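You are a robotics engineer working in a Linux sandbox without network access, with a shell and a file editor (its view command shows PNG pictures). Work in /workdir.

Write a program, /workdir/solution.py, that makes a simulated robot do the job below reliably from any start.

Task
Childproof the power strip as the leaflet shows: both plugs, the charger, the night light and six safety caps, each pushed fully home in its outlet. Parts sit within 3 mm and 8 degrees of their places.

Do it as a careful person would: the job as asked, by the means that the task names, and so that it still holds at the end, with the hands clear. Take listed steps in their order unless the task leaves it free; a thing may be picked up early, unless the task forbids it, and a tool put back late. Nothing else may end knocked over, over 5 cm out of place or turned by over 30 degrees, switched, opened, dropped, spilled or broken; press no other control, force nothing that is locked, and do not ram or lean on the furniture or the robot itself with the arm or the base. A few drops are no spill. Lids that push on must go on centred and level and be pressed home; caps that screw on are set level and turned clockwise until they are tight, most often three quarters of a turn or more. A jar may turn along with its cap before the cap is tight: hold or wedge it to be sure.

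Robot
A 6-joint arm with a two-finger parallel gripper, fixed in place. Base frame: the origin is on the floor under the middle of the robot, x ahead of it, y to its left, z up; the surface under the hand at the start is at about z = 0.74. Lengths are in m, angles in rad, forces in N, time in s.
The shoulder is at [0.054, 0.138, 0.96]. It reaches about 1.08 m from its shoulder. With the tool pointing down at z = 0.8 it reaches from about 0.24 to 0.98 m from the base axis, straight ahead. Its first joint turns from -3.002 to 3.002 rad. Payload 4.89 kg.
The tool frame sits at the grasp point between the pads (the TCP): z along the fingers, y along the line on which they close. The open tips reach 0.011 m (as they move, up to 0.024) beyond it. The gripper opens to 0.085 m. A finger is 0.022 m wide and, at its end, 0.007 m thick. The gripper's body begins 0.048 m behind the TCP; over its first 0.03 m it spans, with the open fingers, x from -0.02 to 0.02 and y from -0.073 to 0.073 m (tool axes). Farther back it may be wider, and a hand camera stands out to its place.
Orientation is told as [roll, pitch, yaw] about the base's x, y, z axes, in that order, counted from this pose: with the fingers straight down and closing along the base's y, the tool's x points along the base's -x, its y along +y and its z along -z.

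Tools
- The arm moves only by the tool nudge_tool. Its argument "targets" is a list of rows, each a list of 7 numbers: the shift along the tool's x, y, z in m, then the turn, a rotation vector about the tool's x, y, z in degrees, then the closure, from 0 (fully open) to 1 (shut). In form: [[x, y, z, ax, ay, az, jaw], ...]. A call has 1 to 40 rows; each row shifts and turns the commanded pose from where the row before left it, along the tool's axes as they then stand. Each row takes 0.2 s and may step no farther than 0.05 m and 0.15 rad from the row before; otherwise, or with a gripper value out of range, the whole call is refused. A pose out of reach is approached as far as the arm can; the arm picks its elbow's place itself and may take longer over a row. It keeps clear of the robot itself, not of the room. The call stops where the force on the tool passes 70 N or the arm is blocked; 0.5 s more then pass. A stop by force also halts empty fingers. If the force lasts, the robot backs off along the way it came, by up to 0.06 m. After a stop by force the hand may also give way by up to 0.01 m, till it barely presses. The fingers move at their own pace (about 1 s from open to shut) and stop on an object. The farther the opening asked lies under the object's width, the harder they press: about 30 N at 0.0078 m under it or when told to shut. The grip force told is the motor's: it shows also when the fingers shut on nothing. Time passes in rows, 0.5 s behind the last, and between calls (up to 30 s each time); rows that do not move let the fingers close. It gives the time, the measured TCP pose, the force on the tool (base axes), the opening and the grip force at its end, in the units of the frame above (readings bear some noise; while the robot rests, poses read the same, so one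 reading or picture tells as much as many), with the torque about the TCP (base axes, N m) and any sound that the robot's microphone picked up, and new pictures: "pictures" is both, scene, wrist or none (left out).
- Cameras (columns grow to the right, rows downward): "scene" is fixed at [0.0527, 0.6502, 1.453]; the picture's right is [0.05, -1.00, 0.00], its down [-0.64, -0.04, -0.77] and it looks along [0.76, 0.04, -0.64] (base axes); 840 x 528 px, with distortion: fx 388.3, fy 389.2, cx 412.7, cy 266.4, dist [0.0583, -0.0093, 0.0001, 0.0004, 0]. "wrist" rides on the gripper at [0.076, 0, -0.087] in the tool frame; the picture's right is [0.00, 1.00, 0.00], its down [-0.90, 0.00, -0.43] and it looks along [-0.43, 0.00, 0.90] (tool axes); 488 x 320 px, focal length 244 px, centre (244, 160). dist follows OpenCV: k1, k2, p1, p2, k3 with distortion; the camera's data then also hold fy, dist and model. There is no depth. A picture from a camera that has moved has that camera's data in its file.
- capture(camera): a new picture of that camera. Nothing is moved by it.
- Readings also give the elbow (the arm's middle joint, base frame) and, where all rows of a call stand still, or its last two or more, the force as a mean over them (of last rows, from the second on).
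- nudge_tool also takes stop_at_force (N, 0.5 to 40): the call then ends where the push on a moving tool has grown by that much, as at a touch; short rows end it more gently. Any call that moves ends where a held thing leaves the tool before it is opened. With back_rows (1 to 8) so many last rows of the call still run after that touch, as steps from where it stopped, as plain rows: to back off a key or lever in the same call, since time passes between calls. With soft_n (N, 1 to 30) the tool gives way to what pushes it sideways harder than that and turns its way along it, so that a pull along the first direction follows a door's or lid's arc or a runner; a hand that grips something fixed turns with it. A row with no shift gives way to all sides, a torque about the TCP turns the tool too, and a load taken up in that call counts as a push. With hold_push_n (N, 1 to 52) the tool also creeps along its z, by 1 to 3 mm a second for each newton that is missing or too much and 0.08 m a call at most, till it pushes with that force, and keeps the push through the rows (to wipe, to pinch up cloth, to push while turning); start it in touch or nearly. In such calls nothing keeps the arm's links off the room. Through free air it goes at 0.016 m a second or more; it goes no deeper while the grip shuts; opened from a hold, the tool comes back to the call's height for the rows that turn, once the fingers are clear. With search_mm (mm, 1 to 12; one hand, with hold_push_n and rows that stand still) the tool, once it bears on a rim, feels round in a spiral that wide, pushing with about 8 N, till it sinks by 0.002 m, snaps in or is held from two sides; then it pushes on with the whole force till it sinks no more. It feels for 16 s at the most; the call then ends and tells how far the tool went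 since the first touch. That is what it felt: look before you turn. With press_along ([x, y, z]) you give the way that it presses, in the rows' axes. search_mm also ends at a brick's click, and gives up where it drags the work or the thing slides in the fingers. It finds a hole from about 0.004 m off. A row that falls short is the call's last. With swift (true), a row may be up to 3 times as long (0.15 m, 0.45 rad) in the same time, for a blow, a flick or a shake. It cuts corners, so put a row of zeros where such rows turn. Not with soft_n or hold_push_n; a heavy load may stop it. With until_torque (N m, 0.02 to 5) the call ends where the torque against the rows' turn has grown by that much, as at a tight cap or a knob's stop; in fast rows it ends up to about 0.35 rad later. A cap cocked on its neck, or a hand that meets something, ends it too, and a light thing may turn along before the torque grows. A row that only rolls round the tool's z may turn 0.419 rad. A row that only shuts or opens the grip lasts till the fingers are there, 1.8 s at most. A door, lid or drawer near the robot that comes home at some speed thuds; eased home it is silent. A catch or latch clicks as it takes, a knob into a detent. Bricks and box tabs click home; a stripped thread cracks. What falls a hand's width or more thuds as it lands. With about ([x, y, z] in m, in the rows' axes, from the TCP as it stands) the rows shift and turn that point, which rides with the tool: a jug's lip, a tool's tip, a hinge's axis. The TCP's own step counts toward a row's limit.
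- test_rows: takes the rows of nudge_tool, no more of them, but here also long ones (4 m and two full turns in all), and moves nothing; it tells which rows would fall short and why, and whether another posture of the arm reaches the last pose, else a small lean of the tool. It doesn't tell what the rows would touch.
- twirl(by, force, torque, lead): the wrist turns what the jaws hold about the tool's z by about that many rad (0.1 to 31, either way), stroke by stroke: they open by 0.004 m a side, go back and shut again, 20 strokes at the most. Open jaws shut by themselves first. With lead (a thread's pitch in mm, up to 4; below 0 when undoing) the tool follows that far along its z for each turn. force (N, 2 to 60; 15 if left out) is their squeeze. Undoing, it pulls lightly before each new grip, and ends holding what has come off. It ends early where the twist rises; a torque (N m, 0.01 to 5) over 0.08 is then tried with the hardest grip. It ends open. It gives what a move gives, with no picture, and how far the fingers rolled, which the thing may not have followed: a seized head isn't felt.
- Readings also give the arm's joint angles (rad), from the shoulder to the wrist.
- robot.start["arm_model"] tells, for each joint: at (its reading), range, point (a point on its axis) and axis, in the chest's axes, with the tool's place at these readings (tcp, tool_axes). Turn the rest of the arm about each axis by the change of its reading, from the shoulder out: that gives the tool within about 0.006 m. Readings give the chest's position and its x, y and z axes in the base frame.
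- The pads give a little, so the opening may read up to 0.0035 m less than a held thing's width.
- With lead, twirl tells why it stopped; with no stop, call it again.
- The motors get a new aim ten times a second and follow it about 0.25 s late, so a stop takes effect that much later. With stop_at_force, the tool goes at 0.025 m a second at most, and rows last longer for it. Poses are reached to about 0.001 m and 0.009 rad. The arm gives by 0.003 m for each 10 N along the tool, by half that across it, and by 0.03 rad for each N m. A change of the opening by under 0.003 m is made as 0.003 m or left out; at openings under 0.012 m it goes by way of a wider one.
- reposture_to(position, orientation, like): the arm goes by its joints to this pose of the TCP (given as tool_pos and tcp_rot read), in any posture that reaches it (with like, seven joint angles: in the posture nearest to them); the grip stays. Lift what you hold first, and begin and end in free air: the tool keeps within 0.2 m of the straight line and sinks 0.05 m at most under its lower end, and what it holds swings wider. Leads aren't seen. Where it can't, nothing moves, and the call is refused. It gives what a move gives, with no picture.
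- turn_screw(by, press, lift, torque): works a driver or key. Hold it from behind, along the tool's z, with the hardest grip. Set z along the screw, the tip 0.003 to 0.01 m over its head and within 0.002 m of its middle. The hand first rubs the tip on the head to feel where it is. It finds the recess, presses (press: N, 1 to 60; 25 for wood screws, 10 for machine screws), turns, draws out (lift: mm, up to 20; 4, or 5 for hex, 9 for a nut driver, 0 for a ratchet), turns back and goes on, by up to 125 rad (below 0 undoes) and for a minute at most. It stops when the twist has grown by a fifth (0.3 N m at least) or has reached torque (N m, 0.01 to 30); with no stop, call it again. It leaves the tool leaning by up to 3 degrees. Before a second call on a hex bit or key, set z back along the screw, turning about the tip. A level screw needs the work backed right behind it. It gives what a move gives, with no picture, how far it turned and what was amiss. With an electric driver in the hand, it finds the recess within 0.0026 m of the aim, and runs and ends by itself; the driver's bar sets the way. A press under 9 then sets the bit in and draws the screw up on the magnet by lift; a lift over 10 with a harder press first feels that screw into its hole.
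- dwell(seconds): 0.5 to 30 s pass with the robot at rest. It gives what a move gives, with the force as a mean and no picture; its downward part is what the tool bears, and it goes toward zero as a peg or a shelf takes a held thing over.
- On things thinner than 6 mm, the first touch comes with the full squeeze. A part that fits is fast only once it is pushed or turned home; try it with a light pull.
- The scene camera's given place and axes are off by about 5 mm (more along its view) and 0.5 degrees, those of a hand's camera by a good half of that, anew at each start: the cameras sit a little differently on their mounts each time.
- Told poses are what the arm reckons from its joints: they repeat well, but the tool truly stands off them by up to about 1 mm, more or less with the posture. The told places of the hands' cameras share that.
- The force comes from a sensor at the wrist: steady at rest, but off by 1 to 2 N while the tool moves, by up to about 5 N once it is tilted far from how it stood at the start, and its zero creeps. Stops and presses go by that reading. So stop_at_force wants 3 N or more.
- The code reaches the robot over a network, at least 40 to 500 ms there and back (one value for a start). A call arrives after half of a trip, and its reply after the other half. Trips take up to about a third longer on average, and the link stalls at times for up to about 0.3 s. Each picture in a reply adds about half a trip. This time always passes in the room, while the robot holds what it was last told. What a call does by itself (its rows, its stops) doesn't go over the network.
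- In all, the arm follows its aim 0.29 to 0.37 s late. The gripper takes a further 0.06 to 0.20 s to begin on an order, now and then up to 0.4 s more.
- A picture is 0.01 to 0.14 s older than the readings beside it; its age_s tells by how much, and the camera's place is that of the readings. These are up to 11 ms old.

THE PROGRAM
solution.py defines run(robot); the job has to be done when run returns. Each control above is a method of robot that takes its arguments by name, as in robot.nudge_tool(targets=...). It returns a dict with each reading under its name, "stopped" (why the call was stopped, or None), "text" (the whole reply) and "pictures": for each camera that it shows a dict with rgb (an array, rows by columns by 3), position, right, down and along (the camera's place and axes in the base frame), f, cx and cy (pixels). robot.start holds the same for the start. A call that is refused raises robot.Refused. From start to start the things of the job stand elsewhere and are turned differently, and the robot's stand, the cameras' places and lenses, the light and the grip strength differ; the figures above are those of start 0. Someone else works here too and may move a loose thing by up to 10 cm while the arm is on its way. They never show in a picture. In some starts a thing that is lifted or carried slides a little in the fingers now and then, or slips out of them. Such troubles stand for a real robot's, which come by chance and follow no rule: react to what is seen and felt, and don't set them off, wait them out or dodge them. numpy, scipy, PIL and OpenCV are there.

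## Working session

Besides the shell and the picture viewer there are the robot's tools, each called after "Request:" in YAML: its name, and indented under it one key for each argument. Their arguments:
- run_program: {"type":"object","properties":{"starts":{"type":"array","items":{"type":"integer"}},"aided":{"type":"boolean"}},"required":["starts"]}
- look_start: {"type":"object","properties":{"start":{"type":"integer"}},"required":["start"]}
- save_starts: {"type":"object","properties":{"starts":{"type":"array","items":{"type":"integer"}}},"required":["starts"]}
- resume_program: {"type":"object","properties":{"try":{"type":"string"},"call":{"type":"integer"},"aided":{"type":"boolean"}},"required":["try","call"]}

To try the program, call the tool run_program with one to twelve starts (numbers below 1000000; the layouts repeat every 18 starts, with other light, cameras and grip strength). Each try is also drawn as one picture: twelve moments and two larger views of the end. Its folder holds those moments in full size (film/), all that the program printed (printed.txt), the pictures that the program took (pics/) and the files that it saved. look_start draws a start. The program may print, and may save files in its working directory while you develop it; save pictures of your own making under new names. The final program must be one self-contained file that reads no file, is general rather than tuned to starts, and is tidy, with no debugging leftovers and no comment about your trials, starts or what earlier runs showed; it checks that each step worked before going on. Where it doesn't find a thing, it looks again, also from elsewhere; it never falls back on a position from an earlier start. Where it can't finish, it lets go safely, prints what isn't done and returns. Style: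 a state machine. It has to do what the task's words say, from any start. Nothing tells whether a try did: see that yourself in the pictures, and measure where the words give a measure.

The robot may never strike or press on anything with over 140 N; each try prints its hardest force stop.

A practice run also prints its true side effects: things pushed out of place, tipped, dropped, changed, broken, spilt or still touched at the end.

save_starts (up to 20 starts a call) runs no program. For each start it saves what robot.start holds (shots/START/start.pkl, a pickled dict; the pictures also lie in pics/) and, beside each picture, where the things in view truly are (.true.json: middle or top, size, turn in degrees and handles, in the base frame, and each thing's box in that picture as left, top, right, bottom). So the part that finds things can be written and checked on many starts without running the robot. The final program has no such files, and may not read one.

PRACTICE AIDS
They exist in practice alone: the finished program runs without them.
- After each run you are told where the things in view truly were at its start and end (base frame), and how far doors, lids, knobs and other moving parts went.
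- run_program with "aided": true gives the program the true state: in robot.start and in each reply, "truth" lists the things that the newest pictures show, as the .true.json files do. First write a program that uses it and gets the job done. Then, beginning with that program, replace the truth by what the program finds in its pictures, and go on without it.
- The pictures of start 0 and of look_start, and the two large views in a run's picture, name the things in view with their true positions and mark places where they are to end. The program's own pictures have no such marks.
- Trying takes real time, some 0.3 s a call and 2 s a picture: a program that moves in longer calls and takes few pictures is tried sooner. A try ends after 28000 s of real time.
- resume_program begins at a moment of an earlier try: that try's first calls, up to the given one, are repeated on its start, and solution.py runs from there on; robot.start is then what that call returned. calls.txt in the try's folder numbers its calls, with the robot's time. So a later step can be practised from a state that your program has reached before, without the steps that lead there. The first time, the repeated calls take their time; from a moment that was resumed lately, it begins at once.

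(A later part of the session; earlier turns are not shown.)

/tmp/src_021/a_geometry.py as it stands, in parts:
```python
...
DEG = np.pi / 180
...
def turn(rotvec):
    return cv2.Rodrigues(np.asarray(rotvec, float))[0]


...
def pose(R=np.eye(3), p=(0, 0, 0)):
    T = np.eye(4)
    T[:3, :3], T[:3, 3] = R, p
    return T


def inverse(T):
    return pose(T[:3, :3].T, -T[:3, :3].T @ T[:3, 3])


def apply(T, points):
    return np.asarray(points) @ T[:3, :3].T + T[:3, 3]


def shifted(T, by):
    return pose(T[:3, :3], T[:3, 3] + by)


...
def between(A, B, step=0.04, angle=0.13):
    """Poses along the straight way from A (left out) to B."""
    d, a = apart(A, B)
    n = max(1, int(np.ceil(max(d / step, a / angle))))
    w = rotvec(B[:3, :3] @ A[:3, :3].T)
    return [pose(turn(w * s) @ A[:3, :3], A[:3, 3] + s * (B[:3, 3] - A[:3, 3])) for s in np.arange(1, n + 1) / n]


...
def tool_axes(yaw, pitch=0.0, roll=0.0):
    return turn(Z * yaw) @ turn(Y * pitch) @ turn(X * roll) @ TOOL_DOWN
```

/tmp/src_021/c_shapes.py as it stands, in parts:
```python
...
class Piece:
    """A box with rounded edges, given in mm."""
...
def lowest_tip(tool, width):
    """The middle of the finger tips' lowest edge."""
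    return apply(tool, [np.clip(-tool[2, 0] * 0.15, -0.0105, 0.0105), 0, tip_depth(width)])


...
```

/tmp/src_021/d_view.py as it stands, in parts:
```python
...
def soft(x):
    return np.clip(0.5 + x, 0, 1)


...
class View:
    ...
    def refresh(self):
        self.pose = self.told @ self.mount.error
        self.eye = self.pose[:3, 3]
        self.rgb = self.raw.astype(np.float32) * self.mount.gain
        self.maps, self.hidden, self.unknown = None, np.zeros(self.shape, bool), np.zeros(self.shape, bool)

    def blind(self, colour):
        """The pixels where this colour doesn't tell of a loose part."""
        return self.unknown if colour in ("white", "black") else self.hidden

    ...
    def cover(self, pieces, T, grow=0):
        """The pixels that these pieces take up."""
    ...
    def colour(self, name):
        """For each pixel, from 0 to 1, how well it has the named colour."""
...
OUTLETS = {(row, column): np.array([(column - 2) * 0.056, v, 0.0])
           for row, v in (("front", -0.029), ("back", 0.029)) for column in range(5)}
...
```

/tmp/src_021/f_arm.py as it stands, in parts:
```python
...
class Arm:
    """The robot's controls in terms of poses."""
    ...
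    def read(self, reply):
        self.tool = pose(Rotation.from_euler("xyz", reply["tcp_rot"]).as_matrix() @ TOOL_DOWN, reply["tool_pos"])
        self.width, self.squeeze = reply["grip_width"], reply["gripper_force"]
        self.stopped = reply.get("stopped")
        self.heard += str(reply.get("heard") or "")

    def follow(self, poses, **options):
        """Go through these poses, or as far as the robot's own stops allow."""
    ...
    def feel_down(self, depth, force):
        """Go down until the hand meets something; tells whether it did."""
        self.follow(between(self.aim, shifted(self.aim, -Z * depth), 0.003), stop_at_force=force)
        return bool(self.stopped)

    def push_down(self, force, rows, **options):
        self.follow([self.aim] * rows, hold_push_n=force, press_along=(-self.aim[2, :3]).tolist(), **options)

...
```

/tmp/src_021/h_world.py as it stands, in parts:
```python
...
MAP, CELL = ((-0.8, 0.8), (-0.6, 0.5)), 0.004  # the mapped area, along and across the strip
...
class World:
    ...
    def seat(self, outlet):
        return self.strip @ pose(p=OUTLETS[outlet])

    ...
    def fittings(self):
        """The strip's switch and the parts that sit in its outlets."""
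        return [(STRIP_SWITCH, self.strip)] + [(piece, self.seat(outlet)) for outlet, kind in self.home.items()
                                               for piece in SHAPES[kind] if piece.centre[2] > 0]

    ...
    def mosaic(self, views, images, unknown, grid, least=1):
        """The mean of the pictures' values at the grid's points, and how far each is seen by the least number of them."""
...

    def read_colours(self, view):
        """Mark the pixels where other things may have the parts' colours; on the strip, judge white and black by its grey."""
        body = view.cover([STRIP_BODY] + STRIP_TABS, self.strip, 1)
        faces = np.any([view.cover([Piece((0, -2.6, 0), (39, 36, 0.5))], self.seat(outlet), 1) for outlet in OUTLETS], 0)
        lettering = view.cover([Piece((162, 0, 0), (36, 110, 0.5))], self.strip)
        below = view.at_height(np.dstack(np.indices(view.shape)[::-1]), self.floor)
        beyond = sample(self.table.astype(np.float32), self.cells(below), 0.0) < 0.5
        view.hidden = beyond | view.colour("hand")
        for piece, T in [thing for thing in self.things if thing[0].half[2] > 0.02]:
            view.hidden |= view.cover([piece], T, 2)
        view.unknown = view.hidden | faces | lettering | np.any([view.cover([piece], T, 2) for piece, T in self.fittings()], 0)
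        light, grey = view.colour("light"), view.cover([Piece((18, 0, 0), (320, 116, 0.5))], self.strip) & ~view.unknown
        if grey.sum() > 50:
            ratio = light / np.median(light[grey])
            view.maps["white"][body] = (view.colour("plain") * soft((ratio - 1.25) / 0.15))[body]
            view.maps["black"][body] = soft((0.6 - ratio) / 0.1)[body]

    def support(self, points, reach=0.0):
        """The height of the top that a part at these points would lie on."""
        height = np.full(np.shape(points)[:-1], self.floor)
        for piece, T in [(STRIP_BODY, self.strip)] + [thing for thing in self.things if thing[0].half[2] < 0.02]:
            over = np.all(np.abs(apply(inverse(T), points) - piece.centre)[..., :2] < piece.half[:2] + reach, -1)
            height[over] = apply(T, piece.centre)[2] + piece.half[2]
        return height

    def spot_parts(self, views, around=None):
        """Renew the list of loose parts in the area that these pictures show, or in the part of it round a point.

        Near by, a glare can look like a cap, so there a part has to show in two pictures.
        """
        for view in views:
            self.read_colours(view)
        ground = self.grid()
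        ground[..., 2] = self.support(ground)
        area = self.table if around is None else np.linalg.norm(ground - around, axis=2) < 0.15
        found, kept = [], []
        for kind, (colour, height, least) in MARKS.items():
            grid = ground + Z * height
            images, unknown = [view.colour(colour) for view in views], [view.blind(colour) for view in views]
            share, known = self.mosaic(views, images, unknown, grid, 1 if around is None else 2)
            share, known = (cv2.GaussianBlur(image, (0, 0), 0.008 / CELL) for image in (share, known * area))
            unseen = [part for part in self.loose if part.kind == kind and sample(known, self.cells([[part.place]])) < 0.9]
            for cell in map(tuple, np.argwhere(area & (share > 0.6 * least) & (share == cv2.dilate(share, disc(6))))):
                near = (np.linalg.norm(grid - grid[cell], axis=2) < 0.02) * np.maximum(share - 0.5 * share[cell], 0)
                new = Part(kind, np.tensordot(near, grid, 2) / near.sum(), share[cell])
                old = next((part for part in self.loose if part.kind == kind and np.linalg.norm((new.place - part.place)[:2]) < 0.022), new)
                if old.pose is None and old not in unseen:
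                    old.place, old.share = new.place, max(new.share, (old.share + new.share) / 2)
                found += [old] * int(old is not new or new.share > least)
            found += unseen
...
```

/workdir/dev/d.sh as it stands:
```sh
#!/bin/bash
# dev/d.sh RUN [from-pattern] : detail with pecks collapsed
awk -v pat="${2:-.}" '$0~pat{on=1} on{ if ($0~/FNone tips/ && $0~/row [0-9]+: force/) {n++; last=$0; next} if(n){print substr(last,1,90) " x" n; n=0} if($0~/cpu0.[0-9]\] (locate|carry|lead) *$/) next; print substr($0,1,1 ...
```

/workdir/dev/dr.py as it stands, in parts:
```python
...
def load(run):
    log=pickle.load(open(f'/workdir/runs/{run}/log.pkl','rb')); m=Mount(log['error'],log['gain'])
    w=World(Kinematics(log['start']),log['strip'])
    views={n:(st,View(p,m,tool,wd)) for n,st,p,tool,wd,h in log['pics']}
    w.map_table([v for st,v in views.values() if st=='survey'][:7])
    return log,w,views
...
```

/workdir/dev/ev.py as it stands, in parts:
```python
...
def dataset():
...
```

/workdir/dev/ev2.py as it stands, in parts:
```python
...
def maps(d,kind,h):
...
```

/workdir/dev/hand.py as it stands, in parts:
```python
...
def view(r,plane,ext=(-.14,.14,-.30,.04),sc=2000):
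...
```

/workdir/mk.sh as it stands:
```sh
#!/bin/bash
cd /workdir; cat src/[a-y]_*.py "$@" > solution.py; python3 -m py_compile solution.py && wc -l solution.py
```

Request:
resume_program:
  try: "023_start65"
  call: 26

```text
start 65: the program ran to its end; ended at 97 s after 37 calls; force stops 1, the hardest at 138 N; side effects: none; picture: runs/024_start65/film.png
truly, at the start (base frame, m): safety cap middle [0.514, 0.402, 0.755], turned -144.0 degrees; safety cap middle [0.61, 0.619, 0.755], turned -21.0 degrees; safety cap middle [0.233, 0.548, 0.755], turned 106.0 degrees; safety cap middle [0.282, 0.477, 0.755], turned 97.0 degrees; safety cap middle [0.738, 0.545, 0.755], turned 18.0 degrees; safety cap middle [0.635, 0.266, 0.755], turned -17.0 degrees; phone charger middle [0.703, 0.126, 0.754], turned -8.0 degrees; night light middle [0.968, 0.147, 0.758], turned -81.0 degrees; baby monitor plug middle [0.535, 0.682, 0.749], turned -152.0 degrees; sound machine plug middle [0.895, 0.277, 0.749], turned 23.0 degrees; cap holder middle [0.436, 0.601, 0.75], turned -45.0 degrees
truly, at the end (base frame, m): safety cap middle [0.514, 0.402, 0.755], turned -144.0 degrees; safety cap middle [0.61, 0.619, 0.755], turned -21.0 degrees; safety cap middle [0.233, 0.548, 0.755], turned 106.0 degrees; safety cap middle [0.282, 0.477, 0.755], turned 97.0 degrees; safety cap middle [0.738, 0.545, 0.755], turned 18.0 degrees; safety cap middle [0.635, 0.266, 0.755], turned -17.0 degrees; night light middle [0.968, 0.147, 0.758], turned -81.0 degrees; baby monitor plug middle [0.535, 0.682, 0.749], turned -152.0 degrees; cap holder middle [0.436, 0.601, 0.75], turned -45.0 degrees; leaflet middle [0.854, 0.628, 0.873], turned -44.0 degrees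; baby monitor cord middle [0.543, 0.797, 0.743]; sound machine cord middle [1.015, 0.277, 0.743]
 F 36.5 stopped in row 4: the force on the tool changed by as much as was asked; the commanded pose now lies on the row's line, as far along as the tool got
push [646.2 429.4 795.8] w 0.0 F 36.1 None
feel [646.1 429.2 796.1] w 0.0 F 36.3 stopped in row 4: the force on the tool changed by as much as was asked; the commanded pose now lies on the row's line, as far along as the tool got
push [646.1 429.2 796. ] w 0.0 F 36.8 None
feel [646.2 429.4 796. ] w 0.0 F 36.6 stopped in row 4: the force on the tool changed by as much as was asked; the commanded pose now lies on the row's line, as far along as the tool got
push [646.2 429.3 795.9] w 0.0 F 36.5 None
feel [646.3 429.4 796.1] w 0.0 F 36.6 stopped in row 4: the force on the tool changed by as much as was asked; the commanded pose now lies on the row's line, as far along as the tool got
push [646.3 429.4 796. ] w 0.0 F 35.3 None
feel [646.2 429.4 796. ] w 0.0 F 36.4 stopped in row 4: the force on the tool changed by as much as was asked; the commanded pose now lies on the row's line, as far along as the tool got
push [646.2 429.4 795.9] w 0.0 F 35.7 None
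feel [646.2 429.4 796.1] w 0.0 F 35.9 stopped in row 4: the force on the tool changed by as much as was asked; the commanded pose now lies on the row's line, as far along as the tool got
push [646.2 429.4 796. ] w 0.0 F 36.4 None
feel [646.3 429.2 796.2] w 0.0 F 36.7 stopped in row 4: the force on the tool changed by as much as was asked; the commanded pose now lies on the row's line, as far along as the tool got
push [646.2 429.2 796.1] w 0.0 F 36.0 None
feel [645.9 429.2 796. ] w 0.0 F 36.4 stopped in row 4: the force on the tool changed by as much as was asked; the commanded pose now lies on the row's line, as far along as the tool got
push [645.9 429.1 795.9] w 0.0 F 36.1 None
feel [645.9 429.4 796.1] w 0.0 F 36.0 stopped in row 4: the force on the tool changed by as much as was asked; the commanded pose now lies on the row's line, as far along as the tool got
push [645.9 429.3 796. ] w 0.0 F 36.1 None
feel [646.  429.4 796.1] w 0.0 F 36.4 stopped in row 4: the force on the tool changed by as much as was asked; the commanded pose now lies on the row's line, as far along as the tool got
push [646.  429.3 796. ] w 0.0 F 35.9 None
feel [646.  429.3 796.3] w 0.0 F 36.0 stopped in row 4: the force on the tool changed by as much as was asked; the commanded pose now lies on the row's line, as far along as the tool got
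push [645.9 429.3 796.2] w 0.0 F 36.2 None
```

```bash
cd /workdir; head -50 runs/024_start65/printed.txt | cut -c1-400
```

```text
time_s: 47.3
tool_pos: [0.6462, 0.4291, 0.7959]
tcp_rot: [0.002, 0.0, 1.572]
contact_force: [0.6, 0.3, 0.8]
moment: [-0.03, 0.05, 0.01]
grip_width: 0.0
gripper_force: 35.6
joint angles: [0.447, 0.768, 0.0, 1.422, 2.19, 1.571, -1.127]
elbow: [0.323, 0.134, 1.2658]
joints allow a turn about the tool's z of: [4.189, -1.92]
chest position: [-0.0001, 0.0001, 0.9601]
chest axes: [[1.0, 0.0, 0.0], [0.0, 1.0, 0.0], [0.0, 0.0, 1.0]]
stopped in row 7: the force on the tool changed by as much as was asked; the commanded pose now lies on the row's line, as far along as the tool got
[[ 0.0012 -1.     -0.002   0.6462]
 [-1.     -0.0012 -0.      0.4291]
 [ 0.      0.002  -1.      0.7959]
 [ 0.      0.      0.      1.    ]]
time_s: 48.2
tool_pos: [0.6472, 0.4295, 0.7959]
tcp_rot: [-0.002, 0.002, 1.573]
contact_force: [-0.6, 0.0, 3.3]
mean force: [25.92, 14.8, -88.5]
moment: [-0.08, 0.11, 0.01]
grip_width: 0.0
gripper_force: 35.9
joint angles: [0.447, 0.768, 0.0, 1.421, 2.192, 1.573, -1.126]
elbow: [0.323, 0.1341, 1.265]
joints allow a turn about the tool's z of: [4.189, -1.92]
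chest position: [-0.0001, 0.0001, 0.9601]
chest axes: [[1.0, 0.0, 0.0], [0.0, 1.0, 0.0], [0.0, 0.0, 1.0]]
stops so far: 1, the hardest at 138 N
stopped in row 2: the force on the tool passed its limit at 138 N (the readings are from after the stop); the commanded pose is now the measured one
feel [646.4 429.2 796.1] w 0.0 F 35.9 stopped in row 4: the force on the tool changed by as much as was asked; the commanded pose now lies on the row's line, as far along as the tool got
push [646.3 429.2 796. ] w 0.0 F 36.4 None
feel [646.2 429.4 795.9] w 0.0 F 36.5 stopped in row 4: the force on the tool changed by as much as was asked; the commanded pose now lies on the row's line, as far along as the tool got
push [646.2 429.4 795.8] w 0.0 F 36.1 None
feel [646.1 429.2 796.1] w 0.0 F 36.3 stopped in row 4: the force on the tool changed by as much as was asked; the commanded pose now lies on the row's line, as far along as the tool got
push [646.1 429.2 796. ] w 0.0 F 36.8 None
feel [646.2 429.4 796. ] w 0.0 F 36.6 stopped in row 4: the force on the tool changed by as much as was asked; the commanded pose now lies on the row's line, as far along as the tool got
push [646.2 429.3 795.9] w 0.0 F 36.5 None
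feel [646.3 429.4 796.1] w 0.0 F 36.6 stopped in row 4: the force on the tool changed by as much as was asked; the commanded pose now lies on the row's line, as far along as the tool got
push [646.3 429.4 796. ] w 0.0 F 35.3 None
feel [646.2 429.4 796. ] w 0.0 F 36.4 stopped in row 4: the force on the tool changed by as much as was asked; the commanded pose now lies on the row's line, as far along as the tool got
push [646.2 429.4 795.9] w 0.0 F 35.7 None
feel [646.2 429.4 796.1] w 0.0 F 35.9 stopped in row 4: the force on the tool changed by as much as was asked; the commanded pose now lies on the row's line, as far along as the tool got
push [646.2 429.4 796. ] w 0.0 F 36.4 None
feel [646.3 429.2 796.2] w 0.0 F 36.7 stopped in row 4: the force on the tool changed by as much as was asked; the commanded pose now lies on the row's line, as far along as the tool got
push [646.2 429.2 796.1] w 0.0 F 36.0 None
feel [645.9 429.2 796. ] w 0.0 F 36.4 stopped in row 4: the force on the tool changed by as much as was asked; the commanded pose now lies on the row's line, as far along as the tool got
push [645.9 429.1 795.9] w 0.0 F 36.1 None
```

```bash
cd /workdir; cat > dev/t_spike.py <<'EOF'

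def run(robot):
    np.set_printoptions(suppress=True,linewidth=200,precision=4)
    arm=Arm(robot); arm.opening=0.0
    rng=np.random.default_rng(1)
    strip=pose(turn(Z*-45*DEG),[.6664,.4078,.772])
    out=[]
    for name,pitch,roll in (('flat',0,0),('pitch',8,0),('corner',8,6)):
        n=0; worst=[]
        for i in range(70):
            p=apply(strip,[rng.choice([-.028,.028])+rng.normal(0,.001),rng.normal(0,.001),0])
            T=pose(tool_axes(np.pi/2+rng.integers(-2,3)*15*DEG,pitch*DEG,roll*DEG)); T=shifted(T,p-lowest_tip(T,0))
            arm.follow(between(arm.aim,shifted(arm.aim,Z*.006))+between(shifted(arm.aim,Z*.006),shifted(T,Z*.006))+[shifted(T,Z*.006)])
            arm.feel_down(0.012,4); s1=arm.stopped
            arm.push_down(5,10); s2=arm.stopped
            for s in (s1,s2):
                if s and 'limit' in s: worst.append(s[40:70])
        print(name,len(worst),worst)
EOF
./mk.sh dev/t_spike.py
```

```text
1843 solution.py
```

Request:
resume_program:
  try: "023_start65"
  call: 26

```text
start 65: the program ran to its end; ended at 1325 s after 630 calls; force stops 0; side effects: none; picture: runs/025_start65/film.png
truly, at the start (base frame, m): safety cap middle [0.514, 0.402, 0.755], turned -144.0 degrees; safety cap middle [0.61, 0.619, 0.755], turned -21.0 degrees; safety cap middle [0.233, 0.548, 0.755], turned 106.0 degrees; safety cap middle [0.282, 0.477, 0.755], turned 97.0 degrees; safety cap middle [0.738, 0.545, 0.755], turned 18.0 degrees; safety cap middle [0.635, 0.266, 0.755], turned -17.0 degrees; phone charger middle [0.703, 0.126, 0.754], turned -8.0 degrees; night light middle [0.968, 0.147, 0.758], turned -81.0 degrees; baby monitor plug middle [0.535, 0.682, 0.749], turned -152.0 degrees; sound machine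 plug middle [0.895, 0.277, 0.749], turned 23.0 degrees; cap holder middle [0.436, 0.601, 0.75], turned -45.0 degrees
truly, at the end (base frame, m): safety cap middle [0.514, 0.402, 0.755], turned -144.0 degrees; safety cap middle [0.61, 0.619, 0.755], turned -21.0 degrees; safety cap middle [0.233, 0.548, 0.755], turned 106.0 degrees; safety cap middle [0.282, 0.477, 0.755], turned 97.0 degrees; safety cap middle [0.738, 0.545, 0.755], turned 18.0 degrees; safety cap middle [0.635, 0.266, 0.755], turned -17.0 degrees; phone charger middle [0.703, 0.126, 0.754], turned -8.0 degrees; night light middle [0.968, 0.147, 0.758], turned -81.0 degrees; baby monitor plug middle [0.535, 0.682, 0.749], turned -152.0 degrees; leaflet middle [0.854, 0.628, 0.873], turned -44.0 degrees; cap holder middle [0.436, 0.601, 0.75], turned -45.0 degrees; sound machine cord middle [1.015, 0.277, 0.743]; sound machine middle [1.113, 0.274, 0.773], turned -67.0 degrees; baby monitor cord middle [0.543, 0.797, 0.743]
flat 0 []
pitch 0 []
corner 0 []
```

```bash
cd /workdir; grep -h "calib " runs/02[0-3]*/detail.txt | awk 'NR%2==0' | cut -c1-100
```

```text
   calib [0.7371 0.4799 0.771 ] -44.91 0.26 [ 1.9  1.  -1.1] 0.771
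   calib [0.6309 0.4438 0.7719] -44.93 0.3 [ 2.3 -2.   0.2] 0.7719
   calib [0.7366 0.4799 0.7721] -44.99 0.28 [ 0.3  0.5 -0.7] 0.7721
   calib [0.8075 0.4089 0.7716] -44.99 0.32 [ 2.  -2.5  2.4] 0.7716
   calib [0.6299 0.4423 0.772 ] -45.03 0.31 [-0.1 -1.3  2.2] 0.772
   calib [0.6666 0.4797 0.772 ] -45.01 0.23 [-0.7 -0.7 -5.8] 0.772
   calib [0.63   0.4424 0.772 ] -45.01 0.29 [-0.3 -1.4  2.1] 0.772
   calib [0.7363 0.3387 0.7714] -44.94 0.27 [ 0.4  0.3 -0.1] 0.7714
   calib [0.7374 0.48   0.7723] -44.98 0.29 [-2.   2.4 -4.7] 0.7723
   calib [0.6668 0.4089 0.7716] -44.97 0.21 [ 0.1 -1.6  3. ] 0.7716
   calib [0.8078 0.4097 0.7715] -44.97 0.3 [-1.8  0.9  2.6] 0.7715
   calib [0.7366 0.4791 0.772 ] -44.99 0.2 [-1.4  0.8  7. ] 0.772
   calib [0.7013 0.3731 0.7715] -44.93 0.19 [ 0.5 -2.6  1.1] 0.7715
   calib [0.737  0.3376 0.7718] -45.04 0.23 [-4.6 -1.8 -3.3] 0.7718
   calib [0.7376 0.4787 0.7719] -45.0 0.3 [-1.8  0.9 -1.9] 0.7719
   calib [0.6664 0.4078 0.772 ] -45.01 0.23 [-1.2 -1.3  1.2] 0.772
```

```bash
cd /workdir
grep -n -B14 -A8 "recover: a move fell short" runs/022_start41/detail.txt runs/022_start44/detail.txt | cut -c1-210
```

```text
runs/022_start41/detail.txt-304-     #585 righted share 0.53 lean 17.9 tip [-0.3 -0.8 14.7] tilt pred 0.1 fit 0.2 (-0.0) true 4 err [-0.7 -5.1  3. ]
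runs/022_start41/detail.txt-305-     #585 righted share 0.47 lean 54.8 tip [-0.3 -3.1 15.3] tilt pred 25.9 fit 36.9 (36.9) true 4 err [-0.6 -8.8  4.9]
runs/022_start41/detail.txt-306-     #587 FNone tips [ 0.2 11.5 -1.1] f[5.5, 6.2, -1.0] w26.0  
runs/022_start41/detail.txt-307-     #591 righted share 0.64 lean 18.0 tip [-0.5 -0.1 14.3] tilt pred 0.5 fit 0.5 (0.5) true 5 err [-0.1 -4.7  2.9]
runs/022_start41/detail.txt-308-     #591 righted share 0.58 lean 48.2 tip [-0.5 -2.5 13.8] tilt pred 25.9 fit 30.7 (30.7) true 5 err [-0.1 -7.7  4.9]
runs/022_start41/detail.txt-309-     #593 FNone tips [ 0.7 16.5 -3.7] f[7.4, 8.9, -0.8] w26.0  
runs/022_start41/detail.txt-310-     #597 righted share 0.62 lean 18.0 tip [-0.5  1.1 12. ] tilt pred 0.4 fit 0.3 (0.2) true 14 err [-0.3 -6.2  5.2]
runs/022_start41/detail.txt-311-     #597 righted share 0.54 lean 52.8 tip [-0.6 -2.7 11.9] tilt pred 24.5 fit 35.1 (35.1) true 14 err [-0.4 -9.5  6.9]
runs/022_start41/detail.txt-312-     #599 FNone tips [ 0.7 14.3 -1.9] f[7.2, 9.1, -0.4] w26.0  
runs/022_start41/detail.txt-313-     #603 righted share 0.59 lean 18.0 tip [-0.5  1.1 10.6] tilt pred 0.3 fit 0.3 (0.3) true 17 err [-1.  -6.5  6.7]
runs/022_start41/detail.txt-314-     #603 righted share 0.52 lean 51.8 tip [-0.6 -3.8 10.7] tilt pred 27.9 fit 34.1 (34.1) true 17 err [ -1.  -10.1   8.6]
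runs/022_start41/detail.txt-315-[1146s #579-603 cpu1.3] right 
runs/022_start41/detail.txt-316-right: the pink plug can't be turned upright
runs/022_start41/detail.txt-317-[1154s #603-605 cpu0.1] recover 
runs/022_start41/detail.txt:318:recover: a move fell short: None
runs/022_start41/detail.txt-319-     #606 FNone tips [174.9  14.   -5.4] f[-0.4, 0.4, 2.7] w26.0  stopped in row 3: force; 
runs/022_start41/detail.txt-320-[1158s #605-608 cpu0.0] recover 
runs/022_start41/detail.txt-321-[1170s #608-615 cpu0.6] look_round 
runs/022_start41/detail.txt-322-   TRUE pink plug [290.  44. -23.] tilt 90 map [([294.0, 44.0, -21.0], 0.89)]
runs/022_start41/detail.txt-323-[1170s #615-615 cpu0.0] choose ('back', 4) ('pink plug', array([0.869, 0.266, 0.751]), 0.89) loose 3
runs/022_start41/detail.txt-324-   #619 recognise pink plug n2 share 0.89 at [0.854 0.27  0.749] tilt 90.0 err [-0.7 -1.2  0.2] yaw 0.4 truetilt 90
runs/022_start41/detail.txt-325-[1178s #615-619 cpu0.7] locate 
runs/022_start41/detail.txt-326-[1178s #619-619 cpu2.6] plan final True sq True w26 m0.89 tilt 0>90 to [0.73  0.384 0.772]
--
runs/022_start41/detail.txt-347-     #661 righted share 0.40 lean 17.9 tip [-0.2 -0.9 14.8] tilt pred 0.4 fit 0.3 (0.1) true 1 err [ 0.1 -6.5  2.7]
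runs/022_start41/detail.txt-348-     #661 righted share 0.46 lean 60.9 tip [ 0.2 -3.3 15.6] tilt pred 29.1 fit 43.1 (43.1) true 1 err [  0.6 -10.4   5.1]
runs/022_start41/detail.txt-349-     #663 FNone tips [-1.4  9.7  1.7] f[5.6, 5.9, -0.7] w26.0  
runs/022_start41/detail.txt-350-     #667 righted share 0.56 lean 18.0 tip [ 0.4  0.2 13.8] tilt pred 0.6 fit 0.6 (0.5) true 1 err [ 0.8 -4.9  3.1]
runs/022_start41/detail.txt-351-     #667 righted share 0.51 lean 54.6 tip [ 0.5 -3.1 14.1] tilt pred 31.5 fit 37.1 (37.1) true 1 err [ 0.9 -8.8  5.1]
runs/022_start41/detail.txt-352-     #669 FNone tips [-1.2 13.2 -0.7] f[5.1, 5.8, -1.4] w26.0  
runs/022_start41/detail.txt-353-     #673 righted share 0.58 lean 18.0 tip [ 0.6 -0.3 13.3] tilt pred 0.3 fit 0.4 (0.2) true 2 err [ 0.2 -5.7  4.6]
runs/022_start41/detail.txt-354-     #673 righted share 0.48 lean 54.0 tip [ 0.7 -4.4 13.8] tilt pred 35.5 fit 36.1 (36.1) true 2 err [  0.3 -10.    7. ]
runs/022_start41/detail.txt-355-     #675 FNone tips [-1.2 14.8 -1.1] f[7.7, 8.5, -1.2] w26.0  
runs/022_start41/detail.txt-356-     #679 righted share 0.54 lean 18.0 tip [ 0.7 -0.7 11.5] tilt pred 0.3 fit 0.3 (0.0) true 7 err [ 1.3 -7.5  5.2]
runs/022_start41/detail.txt-357-     #679 righted share 0.47 lean 59.3 tip [ 0.8 -5.7 13.5] tilt pred 33.4 fit 41.3 (41.3) true 7 err [  1.4 -12.1   7.3]
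runs/022_start41/detail.txt-358-[1297s #655-679 cpu1.2] right 
runs/022_start41/detail.txt-359-right: the pink plug can't be turned upright
runs/022_start41/detail.txt-360-[1306s #679-682 cpu0.1] recover 
runs/022_start41/detail.txt:361:recover: a move fell short: None
runs/022_start41/detail.txt-362-     #683 FNone tips [-35.1 -15.2   6.3] f[-0.4, 0.9, 1.9] w26.0  stopped in row 8: force; 
runs/022_start41/detail.txt-363-[1311s #682-685 cpu0.0] recover 
runs/022_start41/detail.txt-364-[1322s #685-692 cpu0.7] look_round 
runs/022_start41/detail.txt-365-   TRUE pink plug [96. 35.  9.] tilt 90 map [([100.0, 37.0, 11.0], 0.87)]
runs/022_start41/detail.txt-366-[1322s #692-692 cpu0.0] choose ('back', 0) ('teal plug', array([0.485, 0.734, 0.751]), 0.89) loose 3
runs/022_start41/detail.txt-367-   #696 recognise teal plug n2 share 0.94 at [0.495 0.722 0.749] tilt 90.0 err [-0.7 -1.6  0.4] yaw -0.1 truetilt 90
runs/022_start41/detail.txt-368-[1330s #692-696 cpu0.7] locate 
runs/022_start41/detail.txt-369-[1330s #696-696 cpu2.3] plan final True sq True w26 m0.89 tilt 0>90 to [0.571 0.542 0.772]
--
runs/022_start44/detail.txt-355-     #643 righted share 0.44 lean 17.9 tip [-0.2 -0.6 14.2] tilt pred 0.3 fit 0.3 (-0.1) true 3 err [ 0.2 -3.3  3.1]
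runs/022_start44/detail.txt-356-     #643 righted share 0.58 lean 58.8 tip [-0.2 -2.9 14.2] tilt pred 24.6 fit 40.8 (40.8) true 3 err [ 0.1 -6.3  5.5]
runs/022_start44/detail.txt-357-     #645 FNone tips [-0.6 11.2  1. ] f[9.4, 7.7, -2.6] w26.1  
runs/022_start44/detail.txt-358-     #649 righted share 0.63 lean 18.0 tip [-0.4  0.6 13.2] tilt pred 0.2 fit 0.4 (-0.1) true 1 err [-0.4 -2.8  4.4]
runs/022_start44/detail.txt-359-     #649 righted share 0.73 lean 51.1 tip [-0.5 -2.6 12.6] tilt pred 28.1 fit 33.0 (33.0) true 1 err [-0.6 -5.9  6.6]
runs/022_start44/detail.txt-360-     #651 FNone tips [-0.1 13.4 -2. ] f[-1.2, -1.9, -1.6] w26.1  
runs/022_start44/detail.txt-361-     #655 righted share 0.63 lean 18.0 tip [-0.6  1.3 11.2] tilt pred 0.3 fit 0.4 (0.2) true 7 err [-0.8 -4.6  6.2]
runs/022_start44/detail.txt-362-     #655 righted share 0.61 lean 53.0 tip [-0.6 -3.  11.1] tilt pred 26.6 fit 35.2 (35.2) true 7 err [-0.8 -7.8  7.8]
runs/022_start44/detail.txt-363-     #657 FNone tips [-0.2 16.1 -1.5] f[12.0, 10.0, -3.1] w26.1  
runs/022_start44/detail.txt-364-     #661 righted share 0.69 lean 18.0 tip [-0.8  0.7 10.4] tilt pred 0.2 fit 0.3 (0.2) true 8 err [-1.  -4.2  7.2]
runs/022_start44/detail.txt-365-     #661 righted share 0.52 lean 50.9 tip [-0.9 -4.3 10.3] tilt pred 29.0 fit 33.1 (33.1) true 8 err [-1.1 -7.6  9.4]
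runs/022_start44/detail.txt-366-[1295s #637-661 cpu1.1] right 
runs/022_start44/detail.txt-367-right: the pink plug can't be turned upright
runs/022_start44/detail.txt-368-[1302s #661-663 cpu0.1] recover 
runs/022_start44/detail.txt:369:recover: a move fell short: None
runs/022_start44/detail.txt-370-     #664 FNone tips [ 109.  -107.6   -6.9] f[1.5, -0.3, 1.1] w26.1  stopped in row 3: force; 
runs/022_start44/detail.txt-371-[1306s #663-666 cpu0.0] recover 
runs/022_start44/detail.txt-372-[1318s #666-673 cpu0.7] look_round 
runs/022_start44/detail.txt-373-   TRUE pink plug [242. -70. -23.] tilt 90 map [([242.0, -64.0, -21.0], 0.88)]
runs/022_start44/detail.txt-374-[1318s #673-673 cpu0.0] choose ('back', 4) ('pink plug', array([0.863, 0.264, 0.751]), 0.88) loose 5
runs/022_start44/detail.txt-375-   #677 recognise pink plug n2 share 0.82 at [0.85  0.255 0.75 ] tilt 90.0 err [0.8 1.5 0.9] yaw 1.2 truetilt 90
runs/022_start44/detail.txt-376-[1324s #673-677 cpu0.8] locate 
runs/022_start44/detail.txt-377-[1324s #677-677 cpu2.6] plan final True sq True w26 m0.89 tilt 0>90 to [0.837 0.421 0.772]
```

```bash
cd /workdir; dev/d.sh 022_start41 "choose .'front', 4" | head -70 | cut -c1-190
```

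```text
[805s #422-422 cpu0.0] choose ('front', 4) ('night light', array([0.675, 0.151, 0.762]), 0.9) loose 4
   #427 recognise night light n2 share 0.82 at [0.691 0.177 0.759] tilt 90.2 err [-1.5 -1.6  0.6] yaw 0.1 truetilt 90
[811s #427-427 cpu0.2] plan final True sq True w38 m1.05 tilt 55>35 to [0.689 0.343 0.772]
     #431 refine pick share 0.82 tips moved 2.4 turn 0.1
[829s #427-435 cpu0.1] pick w38.1 F33.2
   DROP night light at [ 74. -41.  38.]
carry: dropped
[849s #439-439 cpu0.0] recover 
[859s #439-446 cpu0.6] look_round 
[859s #446-446 cpu0.0] choose ('front', 4) ('night light', array([0.649, 0.363, 0.787]), 0.77) loose 3
[878s #446-460 cpu0.9] search 
[878s #460-460 cpu0.0] choose ('front', 4) ('night light', array([0.544, 0.222, 0.762]), 0.63) loose 4
   #464 recognise night light n2 share 0.79 at [0.553 0.188 0.759] tilt 90.2 err [-1.1 -1.3  0.4] yaw 0.1 truetilt 90
[884s #464-464 cpu0.2] plan final True sq True w38 m1.05 tilt 55>35 to [0.689 0.343 0.772]
     #467 refine pick share 0.83 tips moved 1.6 turn 0.2
[893s #464-469 cpu0.1] pick w38.1 F33.5
     #473 F9 tips [ -0.6   0.8 -10.8] f[0.2, -0.8, 0.5] w38.1  stopped in row 3: it sank and bears again, or is held from two sides; e i
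        mean force: [-1.55, -1.13, 3.85] | the tool went since the first touch: [0.0, -0.0005, -0.0057]
     #474 F22 tips [ -0.7   1.1 -16.2] f[-3.2, -1.1, 20.0] w38.1 snap 
     #475 F2 tips [ -0.6   1.  -16.2] f[-0.2, -1.0, 2.2] w38.1  
[913s #470-477 cpu0.0] insert 
     #482 FNone fing [0.2 0.8 0.1] f[-0.8, 0.0, 1.4] w0.0  stopped in row 7: force; 
     #483 F5 fing [0.2 0.8 0. ] f[-1.5, -0.1, 5.3] w0.0  
     #484 F15 fing [ 0.1  1.  -0.2] f[-4.1, -0.9, 15.5] w0.0  
     #485 F24 fing [ 0.   1.1 -0.2] f[-6.4, -1.7, 23.4] w0.0  
     #486 F33 fing [-0.2  0.9 -0.3] f[-8.6, -2.9, 31.8] w0.0  
     #487 F5 fing [ 0.   0.9 -0.2] f[-2.3, -0.5, 5.4] w0.0  
[932s #477-488 cpu0.2] press 
[932s #488-488 cpu0.0] choose ('front', 1) ('charger', array([0.644, 0.231, 0.756]), 0.94) loose 3
   #493 recognise charger n2 share 0.70 at [0.647 0.249 0.755] tilt 90.1 err [-1.9 -0.2  0.5] yaw 0.0 truetilt 90
[939s #493-493 cpu0.2] plan final True sq True w34 m0.97 tilt 55>35 to [0.57  0.461 0.772]
     #496 refine pick share 0.91 tips moved 1.7 turn 0.4
[950s #493-500 cpu0.1] pick w34.1 F34.2
   DROP charger at [-43. -18.  36.]
carry: dropped
[964s #504-504 cpu0.0] recover 
[977s #504-512 cpu0.7] look_round 
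   TRUE charger [ 3.  5. 16.] tilt 91 map []
[977s #512-512 cpu0.0] choose ('front', 1) ('charger', array([0.583, 0.462, 0.787]), 0.93) loose 3
   #516 recognise charger n2 share 0.00 at [0.583 0.462 0.806] tilt 180.0 err [-53.2  18.5   9. ] yaw -29.0 truetilt 91
   #518 recognise charger n3 share 0.03 at [0.582 0.456 0.788] tilt 0.0 err [-54.   12.2   9.1] yaw 54.1 truetilt 91
   #520 recognise charger n4 share 0.02 at [0.59  0.458 0.788] tilt 0.0 err [-45.6  14.4   9. ] yaw 84.4 truetilt 91
[992s #512-520 cpu3.0] locate 
locate: can't make out how the charger lies
[992s #520-520 cpu0.0] recover 
[1002s #520-526 cpu0.7] look_round 
   TRUE charger [ 3.  5. 16.] tilt 91 map []
[1002s #526-526 cpu0.0] choose ('front', 1) ('charger', array([0.583, 0.462, 0.787]), 0.93) loose 3
   #530 recognise charger n2 share 0.00 at [0.583 0.462 0.788] tilt 0.0 err [-53.2  18.5   9. ] yaw 31.0 truetilt 91
   #532 recognise charger n3 share 0.01 at [0.588 0.457 0.788] tilt 0.0 err [-48.4  12.8   9.1] yaw 24.5 truetilt 91
   #534 recognise charger n4 share 0.01 at [0.588 0.457 0.788] tilt 0.0 err [-48.4  12.8   9.1] yaw 24.5 truetilt 91
[1018s #526-534 cpu3.1] locate 
locate: can't make out how the charger lies
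[1018s #534-534 cpu0.0] recover 
[1028s #534-540 cpu0.7] look_round 
   TRUE charger [ 3.  5. 16.] tilt 91 map []
[1028s #540-540 cpu0.0] choose ('front', 1) ('charger', array([0.583, 0.462, 0.787]), 0.93) loose 3
[1050s #540-554 cpu1.0] search 
[1050s #554-554 cpu0.0] choose ('front', 1) ('charger', array([0.583, 0.462, 0.787]), 0.93) loose 3
   #558 recognise charger n2 share 0.07 at [0.587 0.46  0.788] tilt 0.0 err [-48.6  15.9   9.1] yaw 2.2 truetilt 91
   #560 recognise charger n3 share 0.03 at [0.587 0.46  0.788] tilt 0.0 err [-48.6  15.9   9.1] yaw 2.2 truetilt 91
   #562 recognise charger n4 share 0.03 at [0.587 0.46  0.788] tilt 0.0 err [-48.6  15.9   9.1] yaw 2.1 truetilt 91
[1067s #554-562 cpu3.3] locate 
locate: can't make out how the charger lies
[1067s #562-562 cpu0.0] recover 
[1077s #562-568 cpu0.7] look_round 
   TRUE charger [ 3.  5. 16.] tilt 91 map []
[1077s #568-568 cpu0.0] choose ('back', 4) ('pink plug', array([0.875, 0.256, 0.751]), 0.86) loose 3
   #572 recognise pink plug n2 share 0.68 at [0.864 0.265 0.75 ] tilt 90.0 err [-0.5 -1.9  0.7] yaw 2.5 truetilt 90
[1084s #572-572 cpu2.7] plan final True sq True w26 m0.70 tilt 10>80 to [0.73  0.384 0.772]
```

```bash
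cd /workdir; python3 - <<'EOF'
import pickle
log=pickle.load(open('runs/022_start41/log.pkl','rb'))
last=None
for n,st,*_ in log['pics']:
    for t in log['extra'][n]['truth'] or []:
        if t['name']=='night light' and n>470:
            s=(tuple(t['centre']),t['tilt'],t['yaw'])
            if s!=last: print(n,st,s)
            last=s
EOF
sed -n '326,347p' runs/022_start41/detail.txt | cut -c1-200
```

```text
491 locate ((0.69, 0.344, 0.787), 0, -45.0)
638 look_round ((0.689, 0.344, 0.789), 2, -45.0)
[1178s #619-619 cpu2.6] plan final True sq True w26 m0.89 tilt 0>90 to [0.73  0.384 0.772]
     #622 refine pick share 0.94 tips moved 0.7 turn 0.2
[1191s #619-624 cpu0.1] pick w26.0 F33.8
[1195s #624-625 cpu0.0] lead 
     #627 FNone tips [-0.1  0.3 19.6] f[6.1, 8.3, 1.5] w26.0  
     #631 righted share 0.37 lean 18.0 tip [ 0.3 -1.9 11.4] tilt pred 0.2 fit 0.2 (-0.1) true 1 err [ 0.6 -6.6  1.8]
     #631 righted share 0.44 lean 13.7 tip [ 0.2 -0.9 11.6] tilt pred 8.9 fit 4.4 (-4.4) true 1 err [ 0.5 -5.7  1.5]
[1205s #625-631 cpu0.3] right 
   DROP pink plug at [110. -17.  43.]
carry: dropped
[1211s #634-634 cpu0.0] recover 
[1226s #634-642 cpu0.7] look_round 
   TRUE pink plug [90. 27.  9.] tilt 90 map [([94.0, 28.0, 11.0], 0.86)]
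[1226s #642-642 cpu0.0] choose ('back', 4) ('pink plug', array([0.717, 0.396, 0.783]), 0.86) loose 3
   #646 recognise pink plug n2 share 0.83 at [0.701 0.397 0.782] tilt 90.0 err [-0.3 -1.7  1.5] yaw 0.7 truetilt 90
[1233s #642-646 cpu1.0] locate 
[1233s #646-646 cpu2.3] plan final True sq True w26 m0.70 tilt 10>80 to [0.73  0.384 0.772]
     #649 refine pick share 0.83 tips moved 1.1 turn 0.1
[1248s #646-653 cpu0.2] pick w26.0 F34.2
[1254s #653-655 cpu0.0] lead 
     #657 FNone tips [-0.8  1.7 12.4] f[5.5, 6.6, 0.1] w26.0  
     #661 righted share 0.40 lean 17.9 tip [-0.2 -0.9 14.8] tilt pred 0.4 fit 0.3 (0.1) true 1 err [ 0.1 -6.5  2.7]
```

```bash
cd /workdir; grep -h "righted" runs/023*/detail.txt | cut -c1-150; grep -h "F9 tips" runs/023*/detail.txt | cut -c1-130 | awk '{print $3,$4,$5,$6,$7,$8,$9}' | tail -30 | tr '\n' ';'; grep -h -c "cord in the way True" runs/023*/detail.txt
```

```text
     #312 righted share 0.86 lean 24.4 tip [-0.1  3.6 14.8] tilt pred 2.5 fit 6.7 (6.7) true 8 err [-1.   2.  -1.1]
     #317 righted share 0.73 lean 19.4 tip [-0.1  3.3 14. ] tilt pred 7.4 fit 1.4 (1.4) true 1 err [-0.2 -0.4 -0.7]
     #362 righted share 0.81 lean 22.1 tip [-0.1  3.5 13.7] tilt pred 5.8 fit 4.4 (4.4) true 3 err [-0.2  1.3 -1.2]
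     #316 righted share 0.82 lean 22.5 tip [-0.1  5.1 14.5] tilt pred 6.4 fit 4.6 (4.6) true 3 err [ 0.6  1.7 -1.6]
     #346 righted share 0.85 lean 18.4 tip [-0.2  2.3 16.8] tilt pred 3.2 fit 0.6 (0.6) true 3 err [ 0.  -0.  -0.3]
     #373 righted share 0.89 lean 24.4 tip [ 0.3  3.6 14.1] tilt pred 3.2 fit 6.9 (6.9) true 9 err [-0.1  1.1 -0.4]
     #310 righted share 0.78 lean 19.2 tip [ 0.2  3.1 17.4] tilt pred 2.7 fit 1.3 (1.3) true 0 err [ 0.1  0.5 -0.4]
     #336 righted share 0.76 lean 22.1 tip [ 0.4  5.4 15.6] tilt pred 5.6 fit 4.4 (4.4) true 5 err [ 0.2  1.3 -0.7]
     #330 righted share 0.78 lean 19.7 tip [ 0.3  3.9 17.3] tilt pred 3.5 fit 2.0 (2.0) true 2 err [ 0.2  0.5 -0.7]
     #357 righted share 0.79 lean 22.8 tip [ 0.4  3.8 15.3] tilt pred 3.5 fit 4.9 (4.9) true 5 err [ 0.8  1.4 -0.7]
tips [ -0.8 0.1 -12.9] f[-0.3, 0.9,;tips [ -0.7 0.3 -14.8] f[-1.3, 0.9,;tips [ -0.8 0. -13.5] f[0.4, 1.4,;tips [ -0.5 0.1 -13.3] f[-0.3, 2.4,;tips [ -0.3 0.4 -13.4] f[0.0, 2.2,;tips [ -0.4 0.4 -14. ] f[-0.9,;tips [ -0.6 -0.5 -10.5] f[0.4, 1.8,;tips [-0.5 0.5 -9.8] f[-0.7, 2.1, 1.3];tips [ -0.6 0.8 -10.2] f[-0.6, 0.8,;tips [ -0.3 2.1 -10.6] f[-0.8, 1.1,;tips [ -1.1 0.1 -10.9] f[0.4, 1.2,;tips [ -1. -0.1 -13.3] f[-0.2, 0.2,;tips [ -0.9 0.1 -12.9] f[1.4, 2.1,;tips [ -0.9 -0.1 -13.4] f[-0.8, 1.2,;tips [ -1.4 0.2 -13.6] f[-0.6, 1.4,;tips [ -1.3 -0.5 -13.1] f[0.1, 1.3,;tips [ -1.3 -0.5 -10.8] f[0.6, 2.3,;tips [ -1.3 -0.2 -10.6] f[1.0, 2.5,;tips [ -0.7 -0. -10.8] f[1.3, 1.4,;tips [ -1. 1.4 -11.2] f[0.5, 1.5,;tips [ -1.4 0.2 -13.4] f[4.2, 4.2,;tips [ -0.7 0.5 -12.9] f[-0.3, -0.2,;tips [ -0.8 0.3 -11.1] f[1.0, 0.6,;tips [ -0.7 0.3 -13.9] f[-0.9, 0.8,;tips [ -0.4 0.9 -13.9] f[0.6, 1.7,;tips [ -0.7 0.4 -13.3] f[0.9, 1.3,;tips [-0.5 0. -7.8] f[2.3, 1.3, -0.5];tips [ -0.7 0.9 -10.3] f[2.0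, 1.7,;tips [ -0.2 0.6 -11.3] f[1.6, 0.4,;tips [ -0.3 2. -11.5] f[1.5, 1.6,;0
0
0
0
0
0
```

```bash
cd /workdir; cp -r src /tmp/src_023; python3 - <<'EOF'
import re
def sub(f,a,b):
    s=open(f).read(); assert s.count(a)==1,(f,a,s.count(a)); open(f,'w').write(s.replace(a,b))
sub('src/d_view.py','''        self.maps, self.hidden, self.unknown = None, np.zeros(self.shape, bool), np.zeros(self.shape, bool)
''','''        self.maps, self.vague = None, {}  # vague: for a colour, the pixels that tell neither for nor against it
        self.hidden = self.unknown = np.zeros(self.shape, bool)
''')
sub('src/h_world.py','''            view.maps["black"][body] = soft((0.6 - ratio) / 0.1)[body]
''','''            view.maps["black"][body] = soft((0.6 - ratio) / 0.1)[body]
        white, black = view.colour("white"), view.colour("black")
        inner = self.faces(view, 31, 28, 0)
        black[inner] = 1 - white[inner]
        tall = np.any([view.cover([piece], T, 1) for piece, T in self.fittings() if piece.colour != "white"], 0)
        view.vague = {"white": tall | view.unknown & (white > 0.3),
                      "black": tall | body & ~inner & (np.maximum(black, white) < 0.5) & (view.colour("plain") > 0.5)}
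''')
sub('src/h_world.py','''        faces = np.any([view.cover([Piece((0, -2.6, 0), (39, 36, 0.5))], self.seat(outlet), 1) for outlet in OUTLETS], 0)
''','''        faces = self.faces(view, 39, 36, 1)
''')
sub('src/h_world.py','''    def read_colours(self, view):''','''    def faces(self, view, width, depth, grow):
        """The pixels of the outlets' white faces, taken to be of this size in mm."""
        return np.any([view.cover([Piece((0, -2.6, 0), (width, depth, 0.5))], self.seat(outlet), grow) for outlet in OUTLETS], 0)

    def read_colours(self, view):''')
sub('src/h_world.py','''            images, unknown = [view.colour(colour) for view in views], [view.blind(colour) for view in views]
            share, known = self.mosaic(views, images, unknown, grid, 1 if around is None else 2)
            share, known = (cv2.GaussianBlur(image, (0, 0), 0.008 / CELL) for image in (share, known * area))
''','''            share, known = self.colour_share(views, colour, grid, 1 if around is None else 2)
            known = cv2.GaussianBlur(known * area, (0, 0), 0.008 / CELL)
''')
sub('src/h_world.py','''    def spot_parts(self, views, around=None):''','''    def colour_share(self, views, colour, grid, least):
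        """How much of the surroundings of each grid point has this colour, and how far the pictures show that point."""
        telling = [np.ones(view.shape, np.float32) * np.logical_not(view.vague.get(colour, False)) for view in views]
        hidden = [view.hidden for view in views]
        hits, known = self.mosaic(views, [view.colour(colour) * image for view, image in zip(views, telling)], hidden, grid, least)
        weight, _ = self.mosaic(views, telling, hidden, grid, least)
        hits, weight = (cv2.GaussianBlur(image, (0, 0), 0.008 / CELL) for image in (hits, weight + 1 - known))
        return hits / np.maximum(weight, 0.5), known

    def spot_parts(self, views, around=None):''')
EOF
cat > dev/ev3.py <<'EOF'
exec(open('/workdir/dev/ev.py').read().split("if __name__")[0])
if os.path.exists('/tmp/ds.pkl') and '-n' in sys.argv: os.remove('/tmp/ds.pkl')
D=dataset()
res={}
for d in D:
    if len(d['views'])<3: continue
    w=d['w']; w.home=dict(d['home']); w.loose=[]
    for v in d['views']: v.refresh()
    w.spot_parts(d['views'][:4],d['place'])
    for kind,c,tilt,q in d['truth']:
        if np.linalg.norm((c-d['place'])[:2])>.08: continue
        m=[p for p in w.loose if p.kind==kind and np.linalg.norm((p.place-c)[:2])<.025]
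        res.setdefault((kind,q[2]>0),[]).append((round(float(m[0].share),2),round(np.linalg.norm((m[0].place-c)[:2])*1000)) if m else d['name'])
    for p in w.loose:
        if all(np.linalg.norm((p.place-t[1])[:2])>.025 for t in d['truth']):
            res.setdefault(('false',p.kind),[]).append((round(float(p.share),2),d['name'],(apply(inverse(w.strip),p.place)[:2]*1000).round().astype(int).tolist()))
for k,v in res.items(): print(k,len(v),v)
EOF
python3 dev/ev3.py -n
```

```text
('cap', np.True_) 73 [(0.64, 4), (0.88, 4), (0.69, 7), (0.78, 2), (0.79, 2), (0.79, 2), (0.81, 3), (0.8, 2), (0.6, 4), (0.72, 8), (0.71, 4), (0.66, 3), (0.73, 4), (0.73, 8), (0.64, 9), (0.7, 2), (0.75, 4), (0.84, 2), '44#422', (0.67, 3), '44#436', (0.55, 1), '44#464', (0.52, 2), (0.52, 4), (0.57, 2), (0.72, 6), (0.69, 4), (0.69, 5), '44#428', (0.56, 4), '44#456', '44#456', (0.78, 4), (0.84, 3), (0.81, 3), (0.72, 4), '47#174', (0.73, 7), '47#211', (0.72, 10), '47#225', (0.74, 4), (0.53, 5), (0.84, 2), '47#357', (0.57, 4), (0.64, 11), (0.53, 5), (0.85, 3), (0.63, 2), '47#405', (0.77, 8), (0.6, 4), (0.56, 17), (0.85, 6), '47#429', (0.77, 8), (0.61, 5), (0.66, 4), '47#451', (0.76, 11), (0.56, 7), (0.54, 10), (0.88, 2), (0.78, 4), (0.8, 6), '47#217', (0.7, 7), (0.56, 2), '47#377', (0.71, 10), (0.71, 8)]
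('false', 'cap') 36 [(0.56, '41#264', [-69, 9]), (0.67, '43#185', [-67, -47]), (0.79, '43#201', [-57, 2]), (0.69, '43#201', [-67, -46]), (0.7, '43#213', [-122, -42]), (0.54, '43#213', [-119, 2]), (0.66, '43#329', [-106, 4]), (0.58, '43#329', [-119, -45]), (0.63, '43#357', [-110, 10]), (0.68, '43#385', [-68, -46]), (0.77, '43#457', [-58, 3]), (0.64, '43#457', [-70, -44]), (0.78, '43#473', [-57, 2]), (0.64, '43#473', [-66, -45]), (0.67, '43#955', [8, 1]), (0.56, '43#169', [18, -33]), (0.55, '43#169', [106, -17]), (0.54, '43#169', [63, -31]), (0.74, '43#207', [-108, 10]), (0.59, '43#363', [-128, -43]), (0.59, '43#442', [37, -1]), (0.61, '44#456', [-92, 8]), (0.59, '44#456', [-63, -44]), (0.62, '47#151', [-61, -39]), (0.69, '47#357', [-60, -40]), (0.53, '47#357', [-60, 6]), (0.6, '47#385', [-98, 1]), (0.55, '47#405', [-116, -20]), (0.56, '47#429', [-115, -20]), (0.53, '47#129', [-69, -38]), (0.74, '47#217', [-61, -26]), (0.55, '47#363', [76, -37]), (0.57, '47#377', [83, -44]), (0.55, '47#377', [-153, -55]), (0.53, '47#377', [-100, -44]), (0.76, '47#411', [-56, -7])]
('charger', np.True_) 9 [(0.98, 6), (0.98, 16), (0.97, 16), (0.97, 15), (0.97, 8), (0.96, 9), (0.98, 12), (0.96, 10), (0.98, 11)]
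('pink plug', np.True_) 3 [(0.86, 4), (0.85, 4), (0.88, 4)]
('teal plug', np.True_) 1 [(0.91, 4)]
('cap', np.False_) 2 [(0.92, 2), (0.78, 5)]
('night light', np.True_) 1 [(0.71, 19)]
('night light', np.False_) 1 [(0.64, 15)]
('teal plug', np.False_) 2 [(0.87, 4), (0.89, 5)]
```

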